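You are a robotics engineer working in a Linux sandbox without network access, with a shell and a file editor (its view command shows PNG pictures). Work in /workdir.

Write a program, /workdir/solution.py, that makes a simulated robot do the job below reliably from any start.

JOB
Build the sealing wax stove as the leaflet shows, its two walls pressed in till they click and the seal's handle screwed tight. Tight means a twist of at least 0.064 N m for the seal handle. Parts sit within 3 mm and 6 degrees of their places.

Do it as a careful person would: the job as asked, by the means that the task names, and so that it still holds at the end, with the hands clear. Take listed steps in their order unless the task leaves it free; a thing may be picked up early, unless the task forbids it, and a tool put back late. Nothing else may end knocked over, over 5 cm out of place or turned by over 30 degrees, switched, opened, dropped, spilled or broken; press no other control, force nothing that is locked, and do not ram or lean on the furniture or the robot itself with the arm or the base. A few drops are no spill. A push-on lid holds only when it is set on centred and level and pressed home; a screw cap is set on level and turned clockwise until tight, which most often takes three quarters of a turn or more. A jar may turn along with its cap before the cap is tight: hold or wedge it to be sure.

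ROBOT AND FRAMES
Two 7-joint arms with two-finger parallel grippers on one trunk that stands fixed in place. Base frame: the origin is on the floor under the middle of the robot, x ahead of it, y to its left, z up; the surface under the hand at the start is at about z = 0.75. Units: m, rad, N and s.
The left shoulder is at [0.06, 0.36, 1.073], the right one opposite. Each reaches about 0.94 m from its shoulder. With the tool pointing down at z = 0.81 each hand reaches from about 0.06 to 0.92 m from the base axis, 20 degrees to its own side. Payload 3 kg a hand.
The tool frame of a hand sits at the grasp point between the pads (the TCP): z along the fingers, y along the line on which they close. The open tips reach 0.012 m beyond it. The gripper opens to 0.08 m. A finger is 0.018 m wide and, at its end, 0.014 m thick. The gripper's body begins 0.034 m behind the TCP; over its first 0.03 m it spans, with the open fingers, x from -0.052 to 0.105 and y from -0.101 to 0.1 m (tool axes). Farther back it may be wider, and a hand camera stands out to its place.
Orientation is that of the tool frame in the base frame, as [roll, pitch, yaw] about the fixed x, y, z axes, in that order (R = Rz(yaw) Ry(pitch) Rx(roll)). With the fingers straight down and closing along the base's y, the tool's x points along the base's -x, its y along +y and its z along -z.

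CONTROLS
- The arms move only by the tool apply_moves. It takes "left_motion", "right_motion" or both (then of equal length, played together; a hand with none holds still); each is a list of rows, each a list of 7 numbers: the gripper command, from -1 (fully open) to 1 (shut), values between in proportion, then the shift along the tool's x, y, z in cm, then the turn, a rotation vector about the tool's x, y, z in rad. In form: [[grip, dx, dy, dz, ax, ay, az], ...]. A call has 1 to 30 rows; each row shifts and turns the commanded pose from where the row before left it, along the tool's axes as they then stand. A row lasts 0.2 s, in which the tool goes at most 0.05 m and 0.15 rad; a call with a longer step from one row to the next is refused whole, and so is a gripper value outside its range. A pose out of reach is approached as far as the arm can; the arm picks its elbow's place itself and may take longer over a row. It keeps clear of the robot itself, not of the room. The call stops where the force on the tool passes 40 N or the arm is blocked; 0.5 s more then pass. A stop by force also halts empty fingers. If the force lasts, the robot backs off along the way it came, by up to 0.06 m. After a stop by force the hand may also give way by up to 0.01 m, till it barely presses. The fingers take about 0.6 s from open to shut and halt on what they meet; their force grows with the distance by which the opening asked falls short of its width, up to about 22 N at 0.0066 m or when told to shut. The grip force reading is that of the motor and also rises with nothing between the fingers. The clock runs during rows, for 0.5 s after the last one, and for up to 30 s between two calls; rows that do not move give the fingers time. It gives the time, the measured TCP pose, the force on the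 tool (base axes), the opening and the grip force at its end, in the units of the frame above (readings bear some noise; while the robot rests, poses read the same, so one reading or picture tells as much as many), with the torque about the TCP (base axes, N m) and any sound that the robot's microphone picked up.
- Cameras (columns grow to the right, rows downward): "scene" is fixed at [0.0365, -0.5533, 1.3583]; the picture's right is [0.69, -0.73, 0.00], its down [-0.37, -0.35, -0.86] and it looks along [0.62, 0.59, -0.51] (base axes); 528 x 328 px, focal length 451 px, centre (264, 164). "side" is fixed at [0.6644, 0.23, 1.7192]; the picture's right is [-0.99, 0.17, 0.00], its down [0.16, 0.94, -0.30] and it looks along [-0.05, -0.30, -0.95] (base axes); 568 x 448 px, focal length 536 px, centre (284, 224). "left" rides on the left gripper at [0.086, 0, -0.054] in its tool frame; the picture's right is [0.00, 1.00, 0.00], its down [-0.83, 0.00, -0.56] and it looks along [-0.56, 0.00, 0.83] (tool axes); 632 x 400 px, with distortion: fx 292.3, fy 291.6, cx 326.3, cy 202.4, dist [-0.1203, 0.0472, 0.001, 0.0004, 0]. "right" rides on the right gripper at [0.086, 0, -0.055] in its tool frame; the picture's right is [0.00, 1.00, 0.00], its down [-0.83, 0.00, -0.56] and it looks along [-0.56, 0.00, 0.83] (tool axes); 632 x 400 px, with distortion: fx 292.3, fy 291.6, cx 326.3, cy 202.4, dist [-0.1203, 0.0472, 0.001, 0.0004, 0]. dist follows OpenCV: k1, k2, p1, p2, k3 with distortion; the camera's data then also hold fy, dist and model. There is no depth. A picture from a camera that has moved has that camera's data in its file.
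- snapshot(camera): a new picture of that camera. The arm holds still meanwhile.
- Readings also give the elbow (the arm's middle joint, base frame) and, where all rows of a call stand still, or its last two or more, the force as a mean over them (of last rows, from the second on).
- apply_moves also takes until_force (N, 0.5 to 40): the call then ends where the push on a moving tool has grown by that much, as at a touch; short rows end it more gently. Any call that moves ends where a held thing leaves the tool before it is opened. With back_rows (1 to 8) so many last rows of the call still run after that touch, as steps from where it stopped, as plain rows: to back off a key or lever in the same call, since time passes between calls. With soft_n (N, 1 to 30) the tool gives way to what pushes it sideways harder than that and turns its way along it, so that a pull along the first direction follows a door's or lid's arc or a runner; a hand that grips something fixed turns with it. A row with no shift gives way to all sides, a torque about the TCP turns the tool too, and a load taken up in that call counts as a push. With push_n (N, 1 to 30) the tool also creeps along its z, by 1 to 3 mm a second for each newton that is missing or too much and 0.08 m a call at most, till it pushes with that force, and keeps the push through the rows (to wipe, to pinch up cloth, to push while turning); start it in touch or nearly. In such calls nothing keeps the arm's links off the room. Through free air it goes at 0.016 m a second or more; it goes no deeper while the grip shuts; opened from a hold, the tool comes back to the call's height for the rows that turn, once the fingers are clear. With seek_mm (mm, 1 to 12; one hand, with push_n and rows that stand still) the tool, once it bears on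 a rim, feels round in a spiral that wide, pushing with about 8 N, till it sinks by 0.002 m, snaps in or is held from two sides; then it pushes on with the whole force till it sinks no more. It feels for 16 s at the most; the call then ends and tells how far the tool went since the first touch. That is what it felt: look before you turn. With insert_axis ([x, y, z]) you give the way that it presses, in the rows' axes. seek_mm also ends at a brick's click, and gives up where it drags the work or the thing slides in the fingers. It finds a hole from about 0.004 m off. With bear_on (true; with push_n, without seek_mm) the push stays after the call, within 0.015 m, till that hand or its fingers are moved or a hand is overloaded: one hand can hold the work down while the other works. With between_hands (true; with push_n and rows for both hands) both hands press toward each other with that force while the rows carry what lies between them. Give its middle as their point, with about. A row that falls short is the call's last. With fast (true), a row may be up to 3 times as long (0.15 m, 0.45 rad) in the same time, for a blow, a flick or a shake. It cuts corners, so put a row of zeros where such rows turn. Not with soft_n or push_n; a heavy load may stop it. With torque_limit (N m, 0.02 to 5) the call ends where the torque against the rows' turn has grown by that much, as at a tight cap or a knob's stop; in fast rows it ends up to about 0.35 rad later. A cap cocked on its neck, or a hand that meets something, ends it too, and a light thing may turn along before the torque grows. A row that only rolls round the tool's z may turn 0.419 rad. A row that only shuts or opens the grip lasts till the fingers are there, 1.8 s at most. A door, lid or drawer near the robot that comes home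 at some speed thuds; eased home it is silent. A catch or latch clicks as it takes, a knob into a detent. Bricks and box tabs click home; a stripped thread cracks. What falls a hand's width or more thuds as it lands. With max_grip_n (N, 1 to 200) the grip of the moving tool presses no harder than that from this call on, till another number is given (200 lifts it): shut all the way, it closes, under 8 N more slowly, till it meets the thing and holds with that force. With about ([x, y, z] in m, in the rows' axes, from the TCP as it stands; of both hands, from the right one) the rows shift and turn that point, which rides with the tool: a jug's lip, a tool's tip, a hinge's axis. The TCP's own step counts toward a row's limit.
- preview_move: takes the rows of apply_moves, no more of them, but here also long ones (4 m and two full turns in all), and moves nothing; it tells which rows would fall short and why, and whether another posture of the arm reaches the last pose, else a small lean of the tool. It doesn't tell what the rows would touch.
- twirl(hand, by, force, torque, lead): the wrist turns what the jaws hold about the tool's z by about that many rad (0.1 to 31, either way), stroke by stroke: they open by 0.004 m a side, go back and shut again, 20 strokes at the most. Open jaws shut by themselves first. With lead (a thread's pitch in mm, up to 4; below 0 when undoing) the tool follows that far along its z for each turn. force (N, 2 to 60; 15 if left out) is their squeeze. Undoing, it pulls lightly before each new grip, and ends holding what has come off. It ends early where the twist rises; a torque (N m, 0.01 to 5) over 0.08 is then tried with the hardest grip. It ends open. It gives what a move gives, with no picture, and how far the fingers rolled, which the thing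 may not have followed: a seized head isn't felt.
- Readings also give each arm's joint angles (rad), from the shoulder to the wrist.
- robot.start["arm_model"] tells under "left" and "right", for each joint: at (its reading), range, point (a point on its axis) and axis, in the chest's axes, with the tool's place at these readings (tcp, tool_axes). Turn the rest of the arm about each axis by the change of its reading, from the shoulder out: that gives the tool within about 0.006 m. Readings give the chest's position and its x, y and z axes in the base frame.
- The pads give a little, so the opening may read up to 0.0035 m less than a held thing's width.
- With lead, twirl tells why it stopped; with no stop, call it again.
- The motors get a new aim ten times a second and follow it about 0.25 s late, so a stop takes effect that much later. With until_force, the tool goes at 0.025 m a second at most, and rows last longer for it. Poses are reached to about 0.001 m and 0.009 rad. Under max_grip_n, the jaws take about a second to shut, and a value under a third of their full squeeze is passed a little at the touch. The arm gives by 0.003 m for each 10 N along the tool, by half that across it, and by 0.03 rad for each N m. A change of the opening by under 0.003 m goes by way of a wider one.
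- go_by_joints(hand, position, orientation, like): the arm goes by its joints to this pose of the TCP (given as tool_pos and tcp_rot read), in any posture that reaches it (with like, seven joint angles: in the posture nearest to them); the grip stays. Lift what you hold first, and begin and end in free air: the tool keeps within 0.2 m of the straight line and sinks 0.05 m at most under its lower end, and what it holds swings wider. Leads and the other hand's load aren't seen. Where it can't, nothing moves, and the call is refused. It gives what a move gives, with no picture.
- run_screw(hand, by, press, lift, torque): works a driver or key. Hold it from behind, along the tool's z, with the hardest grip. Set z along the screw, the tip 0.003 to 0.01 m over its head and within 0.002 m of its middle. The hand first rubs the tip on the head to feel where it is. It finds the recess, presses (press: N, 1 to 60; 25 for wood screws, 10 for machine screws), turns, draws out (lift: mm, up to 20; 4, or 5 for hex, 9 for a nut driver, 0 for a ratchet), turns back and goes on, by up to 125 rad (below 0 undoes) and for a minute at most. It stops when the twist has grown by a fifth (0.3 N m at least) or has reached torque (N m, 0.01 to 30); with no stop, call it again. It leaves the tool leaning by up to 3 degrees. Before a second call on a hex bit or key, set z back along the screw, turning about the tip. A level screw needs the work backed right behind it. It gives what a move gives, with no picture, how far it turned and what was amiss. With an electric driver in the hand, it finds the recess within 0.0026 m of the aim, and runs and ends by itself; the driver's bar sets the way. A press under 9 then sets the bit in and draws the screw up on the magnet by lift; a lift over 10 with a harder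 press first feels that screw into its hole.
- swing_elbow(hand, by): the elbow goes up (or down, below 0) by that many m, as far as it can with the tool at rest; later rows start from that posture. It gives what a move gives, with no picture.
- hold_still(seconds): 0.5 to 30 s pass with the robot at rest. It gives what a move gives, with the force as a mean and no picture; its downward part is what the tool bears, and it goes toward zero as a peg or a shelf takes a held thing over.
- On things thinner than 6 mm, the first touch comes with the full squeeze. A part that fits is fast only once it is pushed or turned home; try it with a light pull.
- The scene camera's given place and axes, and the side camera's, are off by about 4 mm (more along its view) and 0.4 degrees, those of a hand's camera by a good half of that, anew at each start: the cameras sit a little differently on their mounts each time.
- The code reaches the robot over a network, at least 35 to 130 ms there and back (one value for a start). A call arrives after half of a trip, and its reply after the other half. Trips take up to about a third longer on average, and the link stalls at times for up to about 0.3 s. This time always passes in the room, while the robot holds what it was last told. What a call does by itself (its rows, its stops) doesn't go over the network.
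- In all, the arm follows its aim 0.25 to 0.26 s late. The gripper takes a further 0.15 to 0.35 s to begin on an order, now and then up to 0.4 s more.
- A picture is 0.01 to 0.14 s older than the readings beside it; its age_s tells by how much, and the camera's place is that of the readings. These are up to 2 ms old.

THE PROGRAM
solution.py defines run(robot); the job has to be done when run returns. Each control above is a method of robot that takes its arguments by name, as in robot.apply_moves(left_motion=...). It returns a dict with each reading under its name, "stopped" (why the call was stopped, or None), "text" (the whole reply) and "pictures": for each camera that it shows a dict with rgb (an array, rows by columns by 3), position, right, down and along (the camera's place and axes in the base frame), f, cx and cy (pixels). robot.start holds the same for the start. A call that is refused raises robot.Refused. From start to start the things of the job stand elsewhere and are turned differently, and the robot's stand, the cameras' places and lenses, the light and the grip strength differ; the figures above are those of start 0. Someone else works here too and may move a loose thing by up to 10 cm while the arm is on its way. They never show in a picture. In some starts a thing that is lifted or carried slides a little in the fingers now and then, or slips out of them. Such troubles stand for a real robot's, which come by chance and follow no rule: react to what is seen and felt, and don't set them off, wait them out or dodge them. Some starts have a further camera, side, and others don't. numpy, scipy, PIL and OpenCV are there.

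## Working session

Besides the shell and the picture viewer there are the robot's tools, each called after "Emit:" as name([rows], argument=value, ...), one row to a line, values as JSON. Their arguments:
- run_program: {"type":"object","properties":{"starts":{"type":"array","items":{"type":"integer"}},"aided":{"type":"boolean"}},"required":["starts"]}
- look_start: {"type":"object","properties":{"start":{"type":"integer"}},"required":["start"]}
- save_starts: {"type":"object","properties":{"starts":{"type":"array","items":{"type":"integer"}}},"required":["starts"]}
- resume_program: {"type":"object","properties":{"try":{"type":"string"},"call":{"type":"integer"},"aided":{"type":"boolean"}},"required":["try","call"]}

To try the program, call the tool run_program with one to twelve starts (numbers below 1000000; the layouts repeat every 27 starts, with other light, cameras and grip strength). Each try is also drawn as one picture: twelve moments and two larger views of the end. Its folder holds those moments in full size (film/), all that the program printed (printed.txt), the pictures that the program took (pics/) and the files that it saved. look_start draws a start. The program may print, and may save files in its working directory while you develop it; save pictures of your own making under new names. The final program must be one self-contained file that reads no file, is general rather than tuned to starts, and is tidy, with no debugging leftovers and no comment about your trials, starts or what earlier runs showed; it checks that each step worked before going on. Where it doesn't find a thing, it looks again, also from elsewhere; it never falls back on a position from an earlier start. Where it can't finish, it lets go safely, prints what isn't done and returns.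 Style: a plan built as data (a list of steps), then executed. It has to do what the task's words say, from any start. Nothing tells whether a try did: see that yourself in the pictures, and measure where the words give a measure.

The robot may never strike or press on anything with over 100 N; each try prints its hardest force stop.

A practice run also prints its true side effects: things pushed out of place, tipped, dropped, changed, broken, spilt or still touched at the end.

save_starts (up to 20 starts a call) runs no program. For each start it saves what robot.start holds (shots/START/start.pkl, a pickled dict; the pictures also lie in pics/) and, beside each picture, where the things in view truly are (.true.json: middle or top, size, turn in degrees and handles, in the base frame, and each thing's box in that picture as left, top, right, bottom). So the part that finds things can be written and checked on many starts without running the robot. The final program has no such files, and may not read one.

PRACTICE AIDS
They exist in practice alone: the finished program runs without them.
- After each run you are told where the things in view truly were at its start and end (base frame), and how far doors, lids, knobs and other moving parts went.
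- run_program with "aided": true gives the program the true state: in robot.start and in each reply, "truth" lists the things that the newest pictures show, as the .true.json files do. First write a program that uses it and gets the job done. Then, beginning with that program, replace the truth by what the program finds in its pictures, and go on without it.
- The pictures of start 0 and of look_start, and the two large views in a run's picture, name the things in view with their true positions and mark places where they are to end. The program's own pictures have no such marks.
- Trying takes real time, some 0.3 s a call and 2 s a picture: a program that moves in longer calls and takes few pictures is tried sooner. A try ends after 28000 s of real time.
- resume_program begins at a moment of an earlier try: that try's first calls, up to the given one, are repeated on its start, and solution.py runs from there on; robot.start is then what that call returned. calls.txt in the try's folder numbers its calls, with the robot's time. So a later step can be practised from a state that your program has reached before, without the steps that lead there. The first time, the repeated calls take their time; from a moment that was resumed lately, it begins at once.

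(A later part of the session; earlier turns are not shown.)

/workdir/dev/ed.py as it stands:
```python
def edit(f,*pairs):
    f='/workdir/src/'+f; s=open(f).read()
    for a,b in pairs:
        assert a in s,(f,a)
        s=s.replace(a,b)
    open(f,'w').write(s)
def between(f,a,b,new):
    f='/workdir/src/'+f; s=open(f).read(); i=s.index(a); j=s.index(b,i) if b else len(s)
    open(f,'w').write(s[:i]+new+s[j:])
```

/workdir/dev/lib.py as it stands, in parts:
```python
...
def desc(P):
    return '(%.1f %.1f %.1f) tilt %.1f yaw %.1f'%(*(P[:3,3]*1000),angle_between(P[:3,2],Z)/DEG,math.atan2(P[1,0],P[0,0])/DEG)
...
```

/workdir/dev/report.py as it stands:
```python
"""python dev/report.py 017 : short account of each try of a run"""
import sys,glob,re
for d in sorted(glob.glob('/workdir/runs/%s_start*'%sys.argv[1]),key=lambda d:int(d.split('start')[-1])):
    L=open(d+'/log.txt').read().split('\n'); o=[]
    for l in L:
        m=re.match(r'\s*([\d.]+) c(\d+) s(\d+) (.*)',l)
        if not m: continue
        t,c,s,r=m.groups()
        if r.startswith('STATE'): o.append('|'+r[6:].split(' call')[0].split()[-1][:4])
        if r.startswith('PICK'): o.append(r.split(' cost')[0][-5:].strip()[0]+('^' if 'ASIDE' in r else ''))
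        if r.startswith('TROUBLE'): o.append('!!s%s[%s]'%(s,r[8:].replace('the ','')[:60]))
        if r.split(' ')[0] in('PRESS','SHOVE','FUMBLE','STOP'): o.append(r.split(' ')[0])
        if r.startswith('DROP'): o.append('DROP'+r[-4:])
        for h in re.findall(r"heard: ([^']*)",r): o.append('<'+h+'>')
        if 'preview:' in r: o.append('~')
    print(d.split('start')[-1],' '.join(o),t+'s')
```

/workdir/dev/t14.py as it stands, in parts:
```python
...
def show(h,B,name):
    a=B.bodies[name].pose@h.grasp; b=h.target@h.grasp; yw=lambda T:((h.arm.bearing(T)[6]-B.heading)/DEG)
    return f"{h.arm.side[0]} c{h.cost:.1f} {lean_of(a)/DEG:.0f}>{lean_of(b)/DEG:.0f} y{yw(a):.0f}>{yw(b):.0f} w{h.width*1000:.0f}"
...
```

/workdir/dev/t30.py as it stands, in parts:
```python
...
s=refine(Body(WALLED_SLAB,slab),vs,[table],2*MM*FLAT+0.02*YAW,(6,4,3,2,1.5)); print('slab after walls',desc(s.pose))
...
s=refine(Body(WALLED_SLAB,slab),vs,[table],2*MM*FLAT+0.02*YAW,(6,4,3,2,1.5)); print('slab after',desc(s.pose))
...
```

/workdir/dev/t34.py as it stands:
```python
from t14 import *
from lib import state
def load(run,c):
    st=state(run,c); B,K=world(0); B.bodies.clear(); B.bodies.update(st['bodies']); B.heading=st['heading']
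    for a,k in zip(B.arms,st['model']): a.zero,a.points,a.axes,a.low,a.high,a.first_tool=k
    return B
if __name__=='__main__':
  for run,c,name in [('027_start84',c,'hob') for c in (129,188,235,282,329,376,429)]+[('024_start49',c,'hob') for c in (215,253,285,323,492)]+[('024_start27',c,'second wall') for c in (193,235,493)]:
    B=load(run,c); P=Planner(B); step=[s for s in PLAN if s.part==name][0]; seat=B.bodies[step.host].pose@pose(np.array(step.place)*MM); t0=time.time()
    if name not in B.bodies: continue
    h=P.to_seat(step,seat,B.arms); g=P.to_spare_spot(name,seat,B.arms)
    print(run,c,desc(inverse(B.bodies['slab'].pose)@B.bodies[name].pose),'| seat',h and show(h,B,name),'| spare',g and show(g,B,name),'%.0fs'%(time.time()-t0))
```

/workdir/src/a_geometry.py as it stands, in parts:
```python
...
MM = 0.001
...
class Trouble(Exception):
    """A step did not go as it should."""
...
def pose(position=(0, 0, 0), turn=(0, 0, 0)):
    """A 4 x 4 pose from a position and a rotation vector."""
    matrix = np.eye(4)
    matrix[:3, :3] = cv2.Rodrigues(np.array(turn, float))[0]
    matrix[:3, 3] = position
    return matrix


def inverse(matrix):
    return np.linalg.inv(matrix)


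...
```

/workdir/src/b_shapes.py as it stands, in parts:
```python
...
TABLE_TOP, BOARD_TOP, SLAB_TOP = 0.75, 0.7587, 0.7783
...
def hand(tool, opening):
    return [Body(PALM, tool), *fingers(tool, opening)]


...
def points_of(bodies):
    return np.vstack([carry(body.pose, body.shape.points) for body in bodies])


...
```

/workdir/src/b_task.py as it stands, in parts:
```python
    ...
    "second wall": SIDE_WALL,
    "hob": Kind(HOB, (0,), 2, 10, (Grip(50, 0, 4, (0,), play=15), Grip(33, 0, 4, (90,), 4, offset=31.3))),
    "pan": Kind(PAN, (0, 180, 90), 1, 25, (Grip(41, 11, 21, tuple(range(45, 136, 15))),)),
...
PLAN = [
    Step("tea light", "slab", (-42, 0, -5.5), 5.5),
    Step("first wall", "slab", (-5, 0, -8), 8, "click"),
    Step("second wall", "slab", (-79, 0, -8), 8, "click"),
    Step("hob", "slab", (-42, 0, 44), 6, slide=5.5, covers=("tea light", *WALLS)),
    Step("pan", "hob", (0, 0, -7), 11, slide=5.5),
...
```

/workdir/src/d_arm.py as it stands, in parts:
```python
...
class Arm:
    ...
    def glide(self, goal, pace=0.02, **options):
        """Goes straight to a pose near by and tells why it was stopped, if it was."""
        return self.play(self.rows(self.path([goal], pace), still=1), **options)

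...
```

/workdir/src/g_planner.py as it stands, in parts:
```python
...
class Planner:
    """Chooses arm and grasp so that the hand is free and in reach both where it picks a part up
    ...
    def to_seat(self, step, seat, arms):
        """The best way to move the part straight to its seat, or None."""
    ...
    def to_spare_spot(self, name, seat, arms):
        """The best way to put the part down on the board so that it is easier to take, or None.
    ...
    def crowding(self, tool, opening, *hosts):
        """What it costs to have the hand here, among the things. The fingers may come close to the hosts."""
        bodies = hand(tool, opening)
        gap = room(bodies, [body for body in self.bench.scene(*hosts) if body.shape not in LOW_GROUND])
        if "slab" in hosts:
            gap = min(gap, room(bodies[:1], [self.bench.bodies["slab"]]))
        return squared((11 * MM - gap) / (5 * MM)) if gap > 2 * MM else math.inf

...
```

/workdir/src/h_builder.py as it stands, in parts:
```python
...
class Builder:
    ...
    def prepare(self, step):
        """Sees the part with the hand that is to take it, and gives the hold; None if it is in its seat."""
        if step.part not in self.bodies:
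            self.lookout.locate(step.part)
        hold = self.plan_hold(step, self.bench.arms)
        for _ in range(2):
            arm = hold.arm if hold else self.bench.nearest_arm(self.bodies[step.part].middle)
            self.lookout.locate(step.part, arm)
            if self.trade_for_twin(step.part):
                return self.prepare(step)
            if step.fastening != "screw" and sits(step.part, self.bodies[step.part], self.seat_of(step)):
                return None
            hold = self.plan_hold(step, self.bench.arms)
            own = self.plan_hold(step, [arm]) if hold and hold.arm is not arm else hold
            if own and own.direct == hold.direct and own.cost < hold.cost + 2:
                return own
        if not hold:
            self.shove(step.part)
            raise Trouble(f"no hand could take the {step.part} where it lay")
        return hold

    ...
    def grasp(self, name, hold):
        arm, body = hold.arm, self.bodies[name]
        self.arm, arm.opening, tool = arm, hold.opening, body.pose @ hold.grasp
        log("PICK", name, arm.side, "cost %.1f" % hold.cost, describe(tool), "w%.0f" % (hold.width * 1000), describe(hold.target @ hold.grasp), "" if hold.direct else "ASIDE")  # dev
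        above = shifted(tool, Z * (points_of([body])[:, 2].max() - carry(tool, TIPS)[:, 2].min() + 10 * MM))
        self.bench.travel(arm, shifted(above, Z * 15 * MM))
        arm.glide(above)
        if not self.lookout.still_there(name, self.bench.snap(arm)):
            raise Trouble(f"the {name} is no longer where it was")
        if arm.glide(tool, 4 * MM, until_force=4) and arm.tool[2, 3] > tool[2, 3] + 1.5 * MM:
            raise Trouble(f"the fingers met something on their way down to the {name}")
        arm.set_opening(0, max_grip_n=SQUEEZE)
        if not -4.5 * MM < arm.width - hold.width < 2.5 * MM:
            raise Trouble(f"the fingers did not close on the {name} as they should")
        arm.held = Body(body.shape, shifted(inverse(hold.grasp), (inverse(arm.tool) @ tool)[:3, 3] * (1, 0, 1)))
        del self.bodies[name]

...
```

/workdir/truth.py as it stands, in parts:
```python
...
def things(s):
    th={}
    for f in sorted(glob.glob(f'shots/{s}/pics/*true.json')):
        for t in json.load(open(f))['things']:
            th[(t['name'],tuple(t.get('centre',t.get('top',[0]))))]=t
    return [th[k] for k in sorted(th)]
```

```bash
cd /workdir; python dev/report.py 028 | cut -c1-330; grep -c ENDGRIP runs/028*/log.txt; for s in 84 95 96; do echo == $s; sed -n '/STATE hob/,$p' runs/028_start$s/log.txt | grep "PICK\|load\|TROUBLE\|max_grip\|VERIFY\|heard" | cut -c1-170; done; echo == 92;  sed -n '/DROP/,$p' runs/028_start92/log.txt | grep -v "  slab" | head -24 | cut -c1-150
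```

```text
84 |ligh l |wall l <snap> |wall l <snap> |hob r !!s37[hob did not come up with hand] |hob r |end 246.1s
91 |ligh r |wall l <snap> |wall l <snap> |hob r |end 234.0s
92 |ligh l |wall l <snap> |wall l <snap> |hob l DROP0.59 !!s37[dropped on purpose] |hob !!s47[there is no room for hand] |hob !!s55[there is no room for hand] |hob !!s63[there is no room for hand] |hob !!s71[there is no room for hand] |hob !!s79[there is no room for hand] |hob !!s87[there is no room for hand] |hob !!s95[there is
93 |ligh r |wall l <snap> |wall l <snap> |hob l DROP0.41 !!s37[dropped on purpose] |hob r |end 258.6s
94 |ligh l |wall l <snap> |wall l <snap> |hob r DROP0.40 !!s37[dropped on purpose] |hob r |end 261.2s
95 |ligh l |wall l <snap> |wall l <snap> |hob l !!s37[hob did not come up with hand] |hob l <pop> !!s46[hob met something above its seat] PRESS PRESS <snap> |hob |end 258.1s
96 |ligh l |wall l <snap> |wall l <snap> |hob r !!s39[right hand was stopped in row 6 (right hand): held thing lef] |hob r |end 277.7s
97 |ligh l |wall r <snap> |wall l <snap> |hob r^ |hob r |end 258.3s
runs/028_start84/log.txt:1
runs/028_start91/log.txt:1
runs/028_start92/log.txt:0
runs/028_start93/log.txt:0
runs/028_start94/log.txt:0
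runs/028_start95/log.txt:1
runs/028_start96/log.txt:0
runs/028_start97/log.txt:1
== 84
 175.0 c137 s36 PICK hob right cost 5.7 (485.7 136.9 780.3) T180.0 y-134.9 w33 (662.4 114.5 835.3) T180.0 y-130.9 
 182.4 c143 s37    > apply r {'max_grip_n': 15}   z781.4 F [0.7, -0.4, -0.2] M [0.0, 0.0, -0.04] w32.8
 186.6 c146 s37 TROUBLE the hob did not come up with the hand
 200.2 c159 s41 VERIFY second wall share 0.52 [-0.4  0.4 -0.8] [0.4 1.2 0.9]
 200.2 c159 s41 VERIFY first wall share 0.61 [-0.2 -0.3 -0.6] [-0.5 -0.4  0.8]
 200.2 c159 s41 VERIFY tea light share 0.69 [ 0.2 -1.3 -0. ] [-4.1 -2.3 -1.6]
 212.2 c166 s43 PICK hob right cost 5.6 (485.2 137.5 780.6) T180.0 y-135.3 w33 (662.3 114.5 835.3) T180.0 y-131.0 
 219.2 c172 s44    > apply r {'max_grip_n': 15}   z780.7 F [0.3, 0.2, 0.9] M [-0.02, -0.03, -0.05] w32.7
 223.6 c176 s45   load [0.51 0.4  0.4  0.23 0.19 0.09 0.08] moved [-0.4 -0.4  0.3] [-0.2  0.   0.8]
 225.6 c178 s46   load [0.5  0.39 0.21 0.17 0.08 0.07] moved [-0.2  0.1 -0.3] [-0.  -0.1 -0.1]
 235.4 c188 s48 VERIFY hob share 0.68 [ 0.3 -0.1 -0.3] [-0.1  0.3  0.1]
 246.1 c195 s50 VERIFY hob share 0.56 [ 0.6  0.3 -1. ] [-0.2 -0.3 -0. ]
== 95
 180.5 c135 s36 PICK hob left cost 5.6 (581.1 333.5 780.6) T180.0 y-177.7 w33 (672.2 174.4 835.3) T180.0 y-177.5 
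 188.1 c141 s37    > apply l {'max_grip_n': 15}   z781.8 F [-0.2, 0.7, -0.4] M [0.03, 0.0, 0.01] w32.9
 192.2 c144 s37 TROUBLE the hob did not come up with the hand
 200.1 c156 s41 VERIFY second wall share 0.65 [ 0.   0.2 -1.1] [ 0.5  0.  -0.3]
 200.1 c156 s41 VERIFY first wall share 0.61 [-0.2 -0.2 -0.5] [-0.1 -0.3  0.4]
 200.1 c156 s41 VERIFY tea light share 0.67 [-0.4 -1.3  0.7] [-2.  -4.7  6. ]
 206.1 c162 s43 PICK hob left cost 5.6 (580.9 332.2 780.5) T180.0 y-177.8 w33 (672.4 174.6 835.3) T180.0 y-177.6 
 213.9 c168 s44    > apply l {'max_grip_n': 15}   z780.0 F [0.5, 0.1, -0.5] M [0.04, 0.02, 0.03] w32.7
 218.6 c172 s45   load [0.48 0.37 0.38 0.29 0.22 0.1  0.09 0.07] moved [ 0.4  0.3 -0.5] [ 0.7 -0.1  0.7]
 220.6 c174 s46   load [0.52 0.4  0.21 0.1  0.09 0.08] moved [-0.1 -0.2  0.1] [-0.1  0.  -0.2]
 222.5 c175 s46    > apply l {'until_force': 5} ['heard: pop'] row 4: the held thing left the tool z844.9 F [0.6, 0.3, -0.2] M [-0.03, 0.02, -0.01] w21.4
 225.5 c177 s46 TROUBLE the hob met something above its seat
 247.2 c198 s50    > apply l {'until_force': 2.5} ['heard: snap'] row 9: touch z839.9 F [-0.3, 0.6, 0.0] M [-0.01, -0.01, 0.01] w0.0
 258.1 c211 s54 VERIFY hob share 0.58 [-0.5  0.6 -0.3] [-0.1 -0.   0.3]
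== 96
 187.4 c144 s38 PICK hob right cost 1.6 (496.8 206.4 772.7) T180.0 y-90.2 w50 (581.6 42.7 828.3) T180.0 y-90.2 
 197.6 c150 s39    > apply r {'max_grip_n': 15}   z772.3 F [0.3, 0.5, -1.2] M [0.0, 0.01, 0.02] w49.6
 204.5 c155 s39 TROUBLE the right hand was stopped in row 6 (right hand): the held thing left the tool; the commanded pose is now the measured one
 223.3 c174 s45 VERIFY second wall share 0.65 [ 0.   0.3 -1.6] [ 0.2  0.  -0.1]
 223.3 c174 s45 VERIFY first wall share 0.58 [-0.2 -0.1 -0.8] [0.1 0.1 0.2]
 223.3 c174 s45 VERIFY tea light share 0.71 [-0.6 -0.2  0. ] [-2.5 -3.2 12.4]
 236.4 c181 s47 PICK hob right cost 1.5 (495.1 205.3 772.7) T180.0 y-90.3 w50 (581.6 43.0 828.3) T180.0 y-90.2 
 247.6 c187 s48    > apply r {'max_grip_n': 15}   z772.5 F [-0.1, 0.4, 0.5] M [0.03, 0.02, -0.02] w49.6
 252.3 c191 s49   load [0.52 0.41 0.4  0.39 0.2  0.13 0.07 0.08] moved [-0.5  0.6 -0.3] [-0.  -0.4  0.3]
 254.6 c193 s50   load [0.52 0.4  0.38 0.36 0.2  0.17 0.06 0.08] moved [-0.1  0.2  0.2] [0.3 0.1 0.1]
 267.2 c203 s52 VERIFY hob share 0.63 [ 0.1 -0.4 -0.4] [ 0.3 -0.1 -0.3]
 277.7 c210 s54 VERIFY hob share 0.55 [ 0.4 -0.3 -0.8] [ 0.2 -0.2 -0.4]
== 92
 187.1 c148 s37 DROP hob share 0.59
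 193.7 c151 s37 TROUBLE dropped on purpose
 199.1 c157 s39   candidate hob 0.68 (659.0 159.1 778.3) T0.0 y-90.7
 199.1 c157 s39     TRUTH hob err [1.  0.1 0.3] tilt 0/0 yaw -91/-91.0
 202.7 c163 s41 VERIFY second wall share 0.62 [-0.  -0.1 -0.9] [0.1 0.3 0. ]
 202.7 c163 s41     TRUTH second wall err [1.5 0.7 0. ] tilt 0/0 yaw 89/-90.0
 202.7 c163 s41 VERIFY first wall share 0.56 [-0.3  0.1 -0.8] [0.1 0.1 0.5]
 202.7 c163 s41     TRUTH first wall err [1.3 0.7 0. ] tilt 0/0 yaw 89/-91.0
 202.7 c163 s41 VERIFY tea light share 0.63 [ 0.6 -1.2 -2.3] [1.7 4.3 1.9]
 202.7 c163 s41     TRUTH tea light err [ 0.9  0.7 -0.2] tilt 0/0 yaw 89/-137.0
 207.7 c169 s43 VERIFY tea light share 0.74 [-0.3 -0.6 -0.6] [  4.4   1.9 -16.6]
 207.7 c169 s43     TRUTH tea light err [ 1.   0.8 -0.2] tilt 0/0 yaw 89/-137.0
 207.7 c169 s43 STATE hob call 169 cpu 22
 213.2 c175 s45   candidate hob 0.68 (659.0 158.9 778.3) T0.0 y-90.7
 213.2 c175 s45     TRUTH hob err [ 1.  -0.1  0.3] tilt 0/0 yaw -91/-91.0
 218.1 c181 s47   candidate hob 0.52 (659.3 159.0 778.4) T0.0 y-91.2
 218.1 c181 s47     TRUTH hob err [1.3 0.  0.4] tilt 0/0 yaw -91/-91.0
 218.1 c181 s47 TROUBLE there is no room for the hand
 224.7 c187 s49   candidate hob 0.68 (659.2 159.1 778.2) T0.0 y-90.7
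 224.7 c187 s49     TRUTH hob err [1.2 0.1 0.2] tilt 0/0 yaw -91/-91.0
 228.6 c193 s51 VERIFY second wall share 0.61 [-0.1 -0.2 -0.7] [-0.3  1.1  0.2]
 228.6 c193 s51     TRUTH second wall err [1.5 0.9 0. ] tilt 0/0 yaw 89/-90.0
 228.6 c193 s51 VERIFY first wall share 0.57 [-0.3 -0.1 -0.7] [-0.3  0.3  0.6]
 228.6 c193 s51     TRUTH first wall err [1.3 0.9 0. ] tilt 0/0 yaw 89/-91.0
```

```bash
cd /workdir && PYTHONPATH=dev python - <<'E'
from ed import *
edit('g_planner.py',
('''        """What it costs to have the hand here, among the things. The fingers may come close to the hosts."""
        bodies = hand(tool, opening)
''','''        """What it costs to have the hand here, among the things. The fingers may come close to
        the hosts, and to the slab from above."""
        bodies = hand(tool, opening)
        if points_of(bodies[1:])[:, 2].min() > SLAB_TOP:
            hosts += ("slab",)
'''))
edit('h_builder.py',
('''        if arm.glide(tool, 4 * MM, until_force=4) and arm.tool[2, 3] > tool[2, 3] + 1.5 * MM:
            raise Trouble(f"the fingers met something on their way down to the {name}")
''','''        for _ in range(2):
            touched = (arm.tool - tool)[2, 3] > 0.6 * MM and arm.glide(tool, 4 * MM, until_force=4)
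            if touched and (arm.tool - tool)[2, 3] > 1.5 * MM:
                raise Trouble(f"the fingers met something on their way down to the {name}")
'''))
E
cd dev; python - <<'E'
from t34 import *
for run,c,name in [('028_start92',169,'hob'),('027_start84',188,'hob'),('027_start84',429,'hob'),('024_start27',493,'second wall')]:
    B=load(run,c); P=Planner(B); step=[s for s in PLAN if s.part==name][0]; seat=B.bodies[step.host].pose@pose(np.array(step.place)*MM); t0=time.time()
    h=P.to_seat(step,seat,B.arms); g=P.to_spare_spot(name,seat,B.arms)
    print(run,c,desc(inverse(B.bodies['slab'].pose)@B.bodies[name].pose),'| seat',h and show(h,B,name),'| spare',g and show(g,B,name),'%.0fs'%(time.time()-t0))
E
time python t24.py 1 10 hob first_wall 2>&1 | cut -c1-170
```

```text
028_start92 169 (61.8 43.1 0.0) tilt 0.0 yaw 179.9 | seat l c3.6 0>0 y90>-90 w50 | spare l c4.4 0>10 y90>60 w50 1s
027_start84 188 (-81.6 -32.9 23.1) tilt 65.0 yaw -5.0 | seat None | spare l c13.7 65>10 y-181>0 w33 1s
027_start84 429 (-45.4 -75.5 -19.2) tilt 0.0 yaw -179.7 | seat l c13.5 10>10 y4>4 w33 | spare l c13.9 10>0 y4>0 w33 1s
024_start27 493 (-120.6 -17.9 -13.6) tilt 94.0 yaw 14.3 | seat None | spare None 2s
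hob 12 r c6.4 0>0 y23>8 w50 1s
hob 13 r c7.7 0>0 y13>-0 w33 0s
hob 25 r c7.2 0>0 y-13>-0 w33 0s
hob  7 l c7.1 0>0 y-5>-0 w33 0s
hob 26 r c7.6 0>0 y5>-0 w33 0s
hob 22 r c7.2 0>0 y-10>12 w33 0s
hob  4 r c7.2 0>0 y7>-0 w33 0s
hob 20 l c6.8 0>0 y16>-0 w33 0s
hob  4 r c3.3 0>0 y-11>90 w50 0s
hob 16 r c7.6 0>0 y-24>90 w50 0s
first wall 17 FAIL 1s
first wall  4 SHOVE; FAIL 2s
first wall 21 ASIDE r c28.3 10>10 y167>-0 w46 T90; l c12.1 40>50 y-0>-90 w46 1s
first wall 10 SHOVE; SHOVE; FAIL 2s
first wall 24 FAIL 0s
first wall 17 ASIDE l c38.5 10>0 y2>-60 w46 T80; r c10.4 50>40 y120>90 w46 1s
first wall 21 FAIL 1s
first wall  8 SHOVE; ASIDE l c22.5 0>0 y-26>-90 w46 T90; l c7.5 60>30 y90>8 w46 3s
first wall  2 ASIDE l c10.1 30>60 y-3>60 w46 T0; l c0.3 0>0 y-30>-7 w10 1s
first wall 12 ASIDE l c21.4 0>0 y-46>30 w46 T90; ASIDE r c22.0 0>0 y30>60 w46 T90; l c11.9 50>40 y60>8 w46 2s
real	0m14.842s
user	0m18.971s
sys	0m0.292s
```

```bash
cd /workdir && sed -i 's/Grip(33, 0, 4, (90,), 4, offset=31.3)/Grip(33, 0, 4, (90,), 6, offset=31.3)/' src/b_task.py && cd dev && (python t24.py 2 20 first_wall | cut -c1-150 > /tmp/o2 & python t24.py 3 20 second_wall | cut -c1-150 > /tmp/o3; wait); cat /tmp/o2 /tmp/o3
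```

```text
first wall 22 FAIL 1s
first wall  7 FAIL 1s
first wall 22 FAIL 1s
first wall 18 FAIL 1s
first wall 26 FAIL 1s
first wall 19 FAIL 1s
first wall 10 SHOVE; SHOVE; FAIL 4s
first wall 11 FAIL 1s
first wall  6 FAIL 1s
first wall 20 FAIL 1s
first wall 21 FAIL 1s
first wall 17 FAIL 1s
first wall 15 ASIDE l c23.1 10>10 y49>-30 w46 T90; r c9.7 50>40 y-30>90 w46 1s
first wall 14 SHOVE; SHOVE; FAIL 3s
first wall 17 SHOVE; FAIL 2s
first wall 11 SHOVE; SHOVE; SHOVE; FAIL 5s
first wall 19 ASIDE l c36.0 20>10 y-10>30 w46 T100; ASIDE r c22.2 0>0 y30>-30 w46 T90; r c10.2 30>60 y150>-90 w46 2s
first wall  3 FAIL 2s
first wall  0 SHOVE; FAIL 2s
first wall  4 FAIL 1s
second wall 21 ASIDE l c26.7 10>0 y-25>-90 w46 T80; l c11.8 50>40 y-270>-90 w46 2s
second wall  2 SHOVE; ASIDE l c10.7 50>40 y12>0 w46 T0; r c1.3 10>10 y90>-7 w10 2s
second wall  6 ASIDE r c9.4 30>60 y-8>-90 w46 T0; r c0.0 0>0 y-0>-0 w10 1s
second wall 19 ASIDE l c31.2 40>30 y123>60 w46 T80; l c9.8 50>40 y60>-90 w46 1s
second wall  7 ASIDE l c42.8 30>20 y-180>-60 w46 T100; l c13.4 30>60 y-60>90 w46 1s
second wall  6 ASIDE l c12.0 50>40 y8>-0 w46 T0; r c0.4 0>0 y90>-0 w10 1s
second wall  6 ASIDE l c25.8 30>20 y-29>-0 w46 T80; ASIDE r c12.1 50>40 y-0>90 w46 T0; r c0.0 0>0 y-0>-0 w10 1s
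second wall 14 ASIDE l c19.4 30>60 y-202>-90 w46 T0; l c0.0 0>0 y-0>-0 w10 1s
second wall  3 ASIDE r c24.5 0>0 y-89>90 w46 T90; ASIDE r c22.8 0>0 y-90>60 w46 T90; r c9.5 30>60 y60>94 w46 2s
second wall  3 ASIDE l c9.5 50>40 y27>-90 w46 T0; l c0.0 0>0 y-0>4 w10 1s
second wall  1 ASIDE r c12.7 30>60 y-6>90 w46 T0; r c0.7 10>10 y-0>2 w10 1s
second wall  3 ASIDE l c26.8 10>10 y-89>-90 w46 T90; ASIDE r c22.7 0>0 y-90>90 w46 T90; r c13.8 50>40 y90>94 w46 2s
second wall  9 SHOVE; SHOVE; ASIDE r c22.7 10>10 y98>-0 w46 T90; ASIDE r c22.2 10>10 y-0>30 w46 T90; ASIDE r c22.7 10>10 y30>-0 w46 T90; ASIDE r c22.2
second wall  3 ASIDE l c9.4 50>40 y-8>-90 w46 T0; l c0.0 0>0 y-0>4 w10 1s
second wall 12 ASIDE l c11.3 30>60 y-13>30 w46 T0; l c0.7 0>0 y-60>-82 w10 1s
second wall  3 ASIDE l c28.3 30>20 y30>30 w46 T100; l c14.2 50>40 y-150>-86 w46 1s
second wall  7 SHOVE; FAIL 1s
second wall 15 ASIDE l c23.2 10>10 y-88>-30 w46 T90; r c13.4 50>40 y-30>90 w46 1s
second wall 11 ASIDE l c26.5 20>10 y-55>60 w46 T100; r c9.9 40>50 y60>91 w46 1s
second wall  1 SHOVE; ASIDE l c10.6 50>40 y88>-30 w46 T0; r c0.9 10>10 y60>2 w10 2s
```

View /tmp/f2.png

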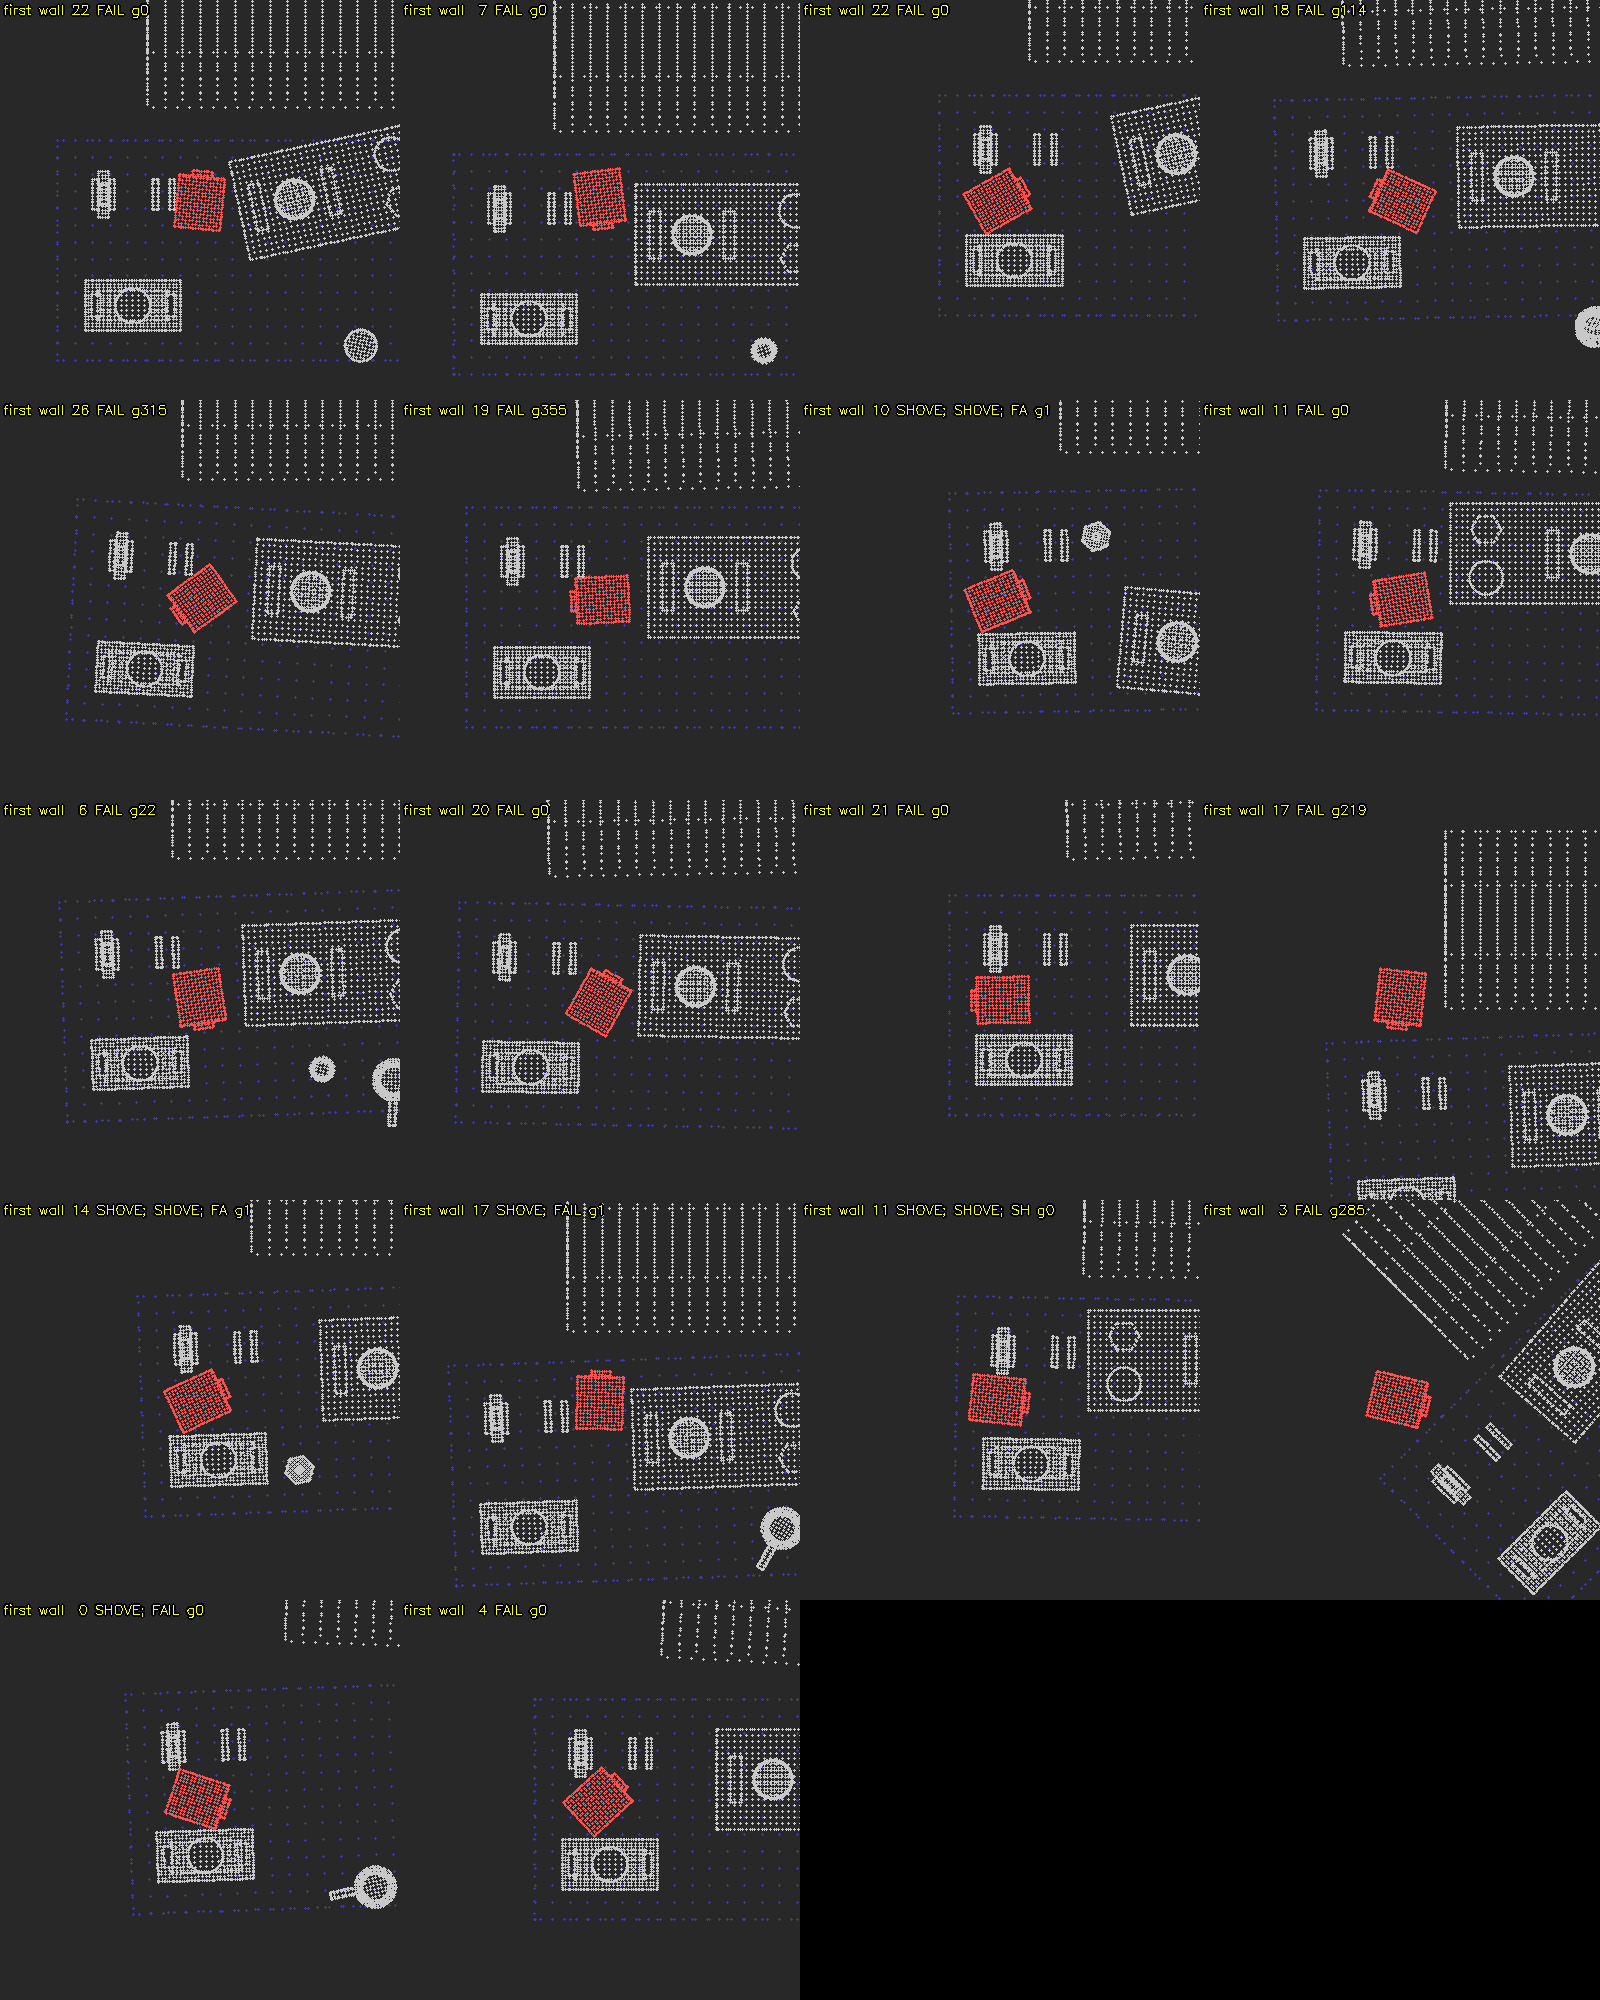

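```bash
cd /workdir; ls; wc -l src/*.py
```

```text
build.py
dev
pics
runs
shots
solution.py
src
start0
truth.py
   100 src/a_geometry.py
   206 src/b_shapes.py
    82 src/b_task.py
   245 src/c_search.py
   229 src/c_vision.py
   152 src/d_arm.py
    92 src/devtools.py
   108 src/e_bench.py
   269 src/f_lookout.py
   276 src/g_planner.py
   353 src/h_builder.py
  2112 total
```

```bash
cd /workdir; cat build.py; python build.py final /tmp/final.py; wc /tmp/final.py
```

```text
"""python build.py dev  -> solution.py that imports the modules;  python build.py final -> self-contained file"""
import sys, glob, re, json
mode=sys.argv[1]
if mode=='dev':
    conf=dict(stop='stop' in sys.argv)
    for a in sys.argv[2:]:
        if a.startswith('resume='): t,c=a[7:].split(':'); conf['resume']=[t,int(c)]
        if a.startswith('only='): conf['only']=a[5:]
        if a.startswith('{'): conf.update(json.loads(a))
        if a.startswith('hook='): conf['hook']='/workdir/'+a[5:]
    json.dump(conf,open('/workdir/dev/conf.json','w'))
parts=[]
for f in sorted(glob.glob('/workdir/src/[a-z]_*.py')):
    out=[]; dedent=None
    for line in open(f).read().split('\n'):
        if re.match(r'from [a-z]_\w+ import \*',line): continue
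        if mode=='final':
            indent=len(line)-len(line.lstrip())
            if dedent is not None and line.strip() and indent<=dedent: dedent=None
            if line.endswith('# dev'):
                if line.rstrip()[:-5].rstrip().endswith(':'): dedent=indent
                continue
            if dedent is not None and line.strip(): line=line[4:]
        out.append(line)
    parts.append('\n'.join(out).strip('\n'))
text='\n\n\n'.join(parts)+'\n'
if mode=='dev': text=text.replace('import devtools  # dev','import sys; sys.path.insert(0,"/workdir/src"); import devtools  # dev')
open(sys.argv[2] if mode=='final' and len(sys.argv)>2 else '/workdir/solution.py','w').write(text)
print(mode,len(text.split('\n')),'lines')
final 1972 lines
 1971 11706 98916 /tmp/final.py
```

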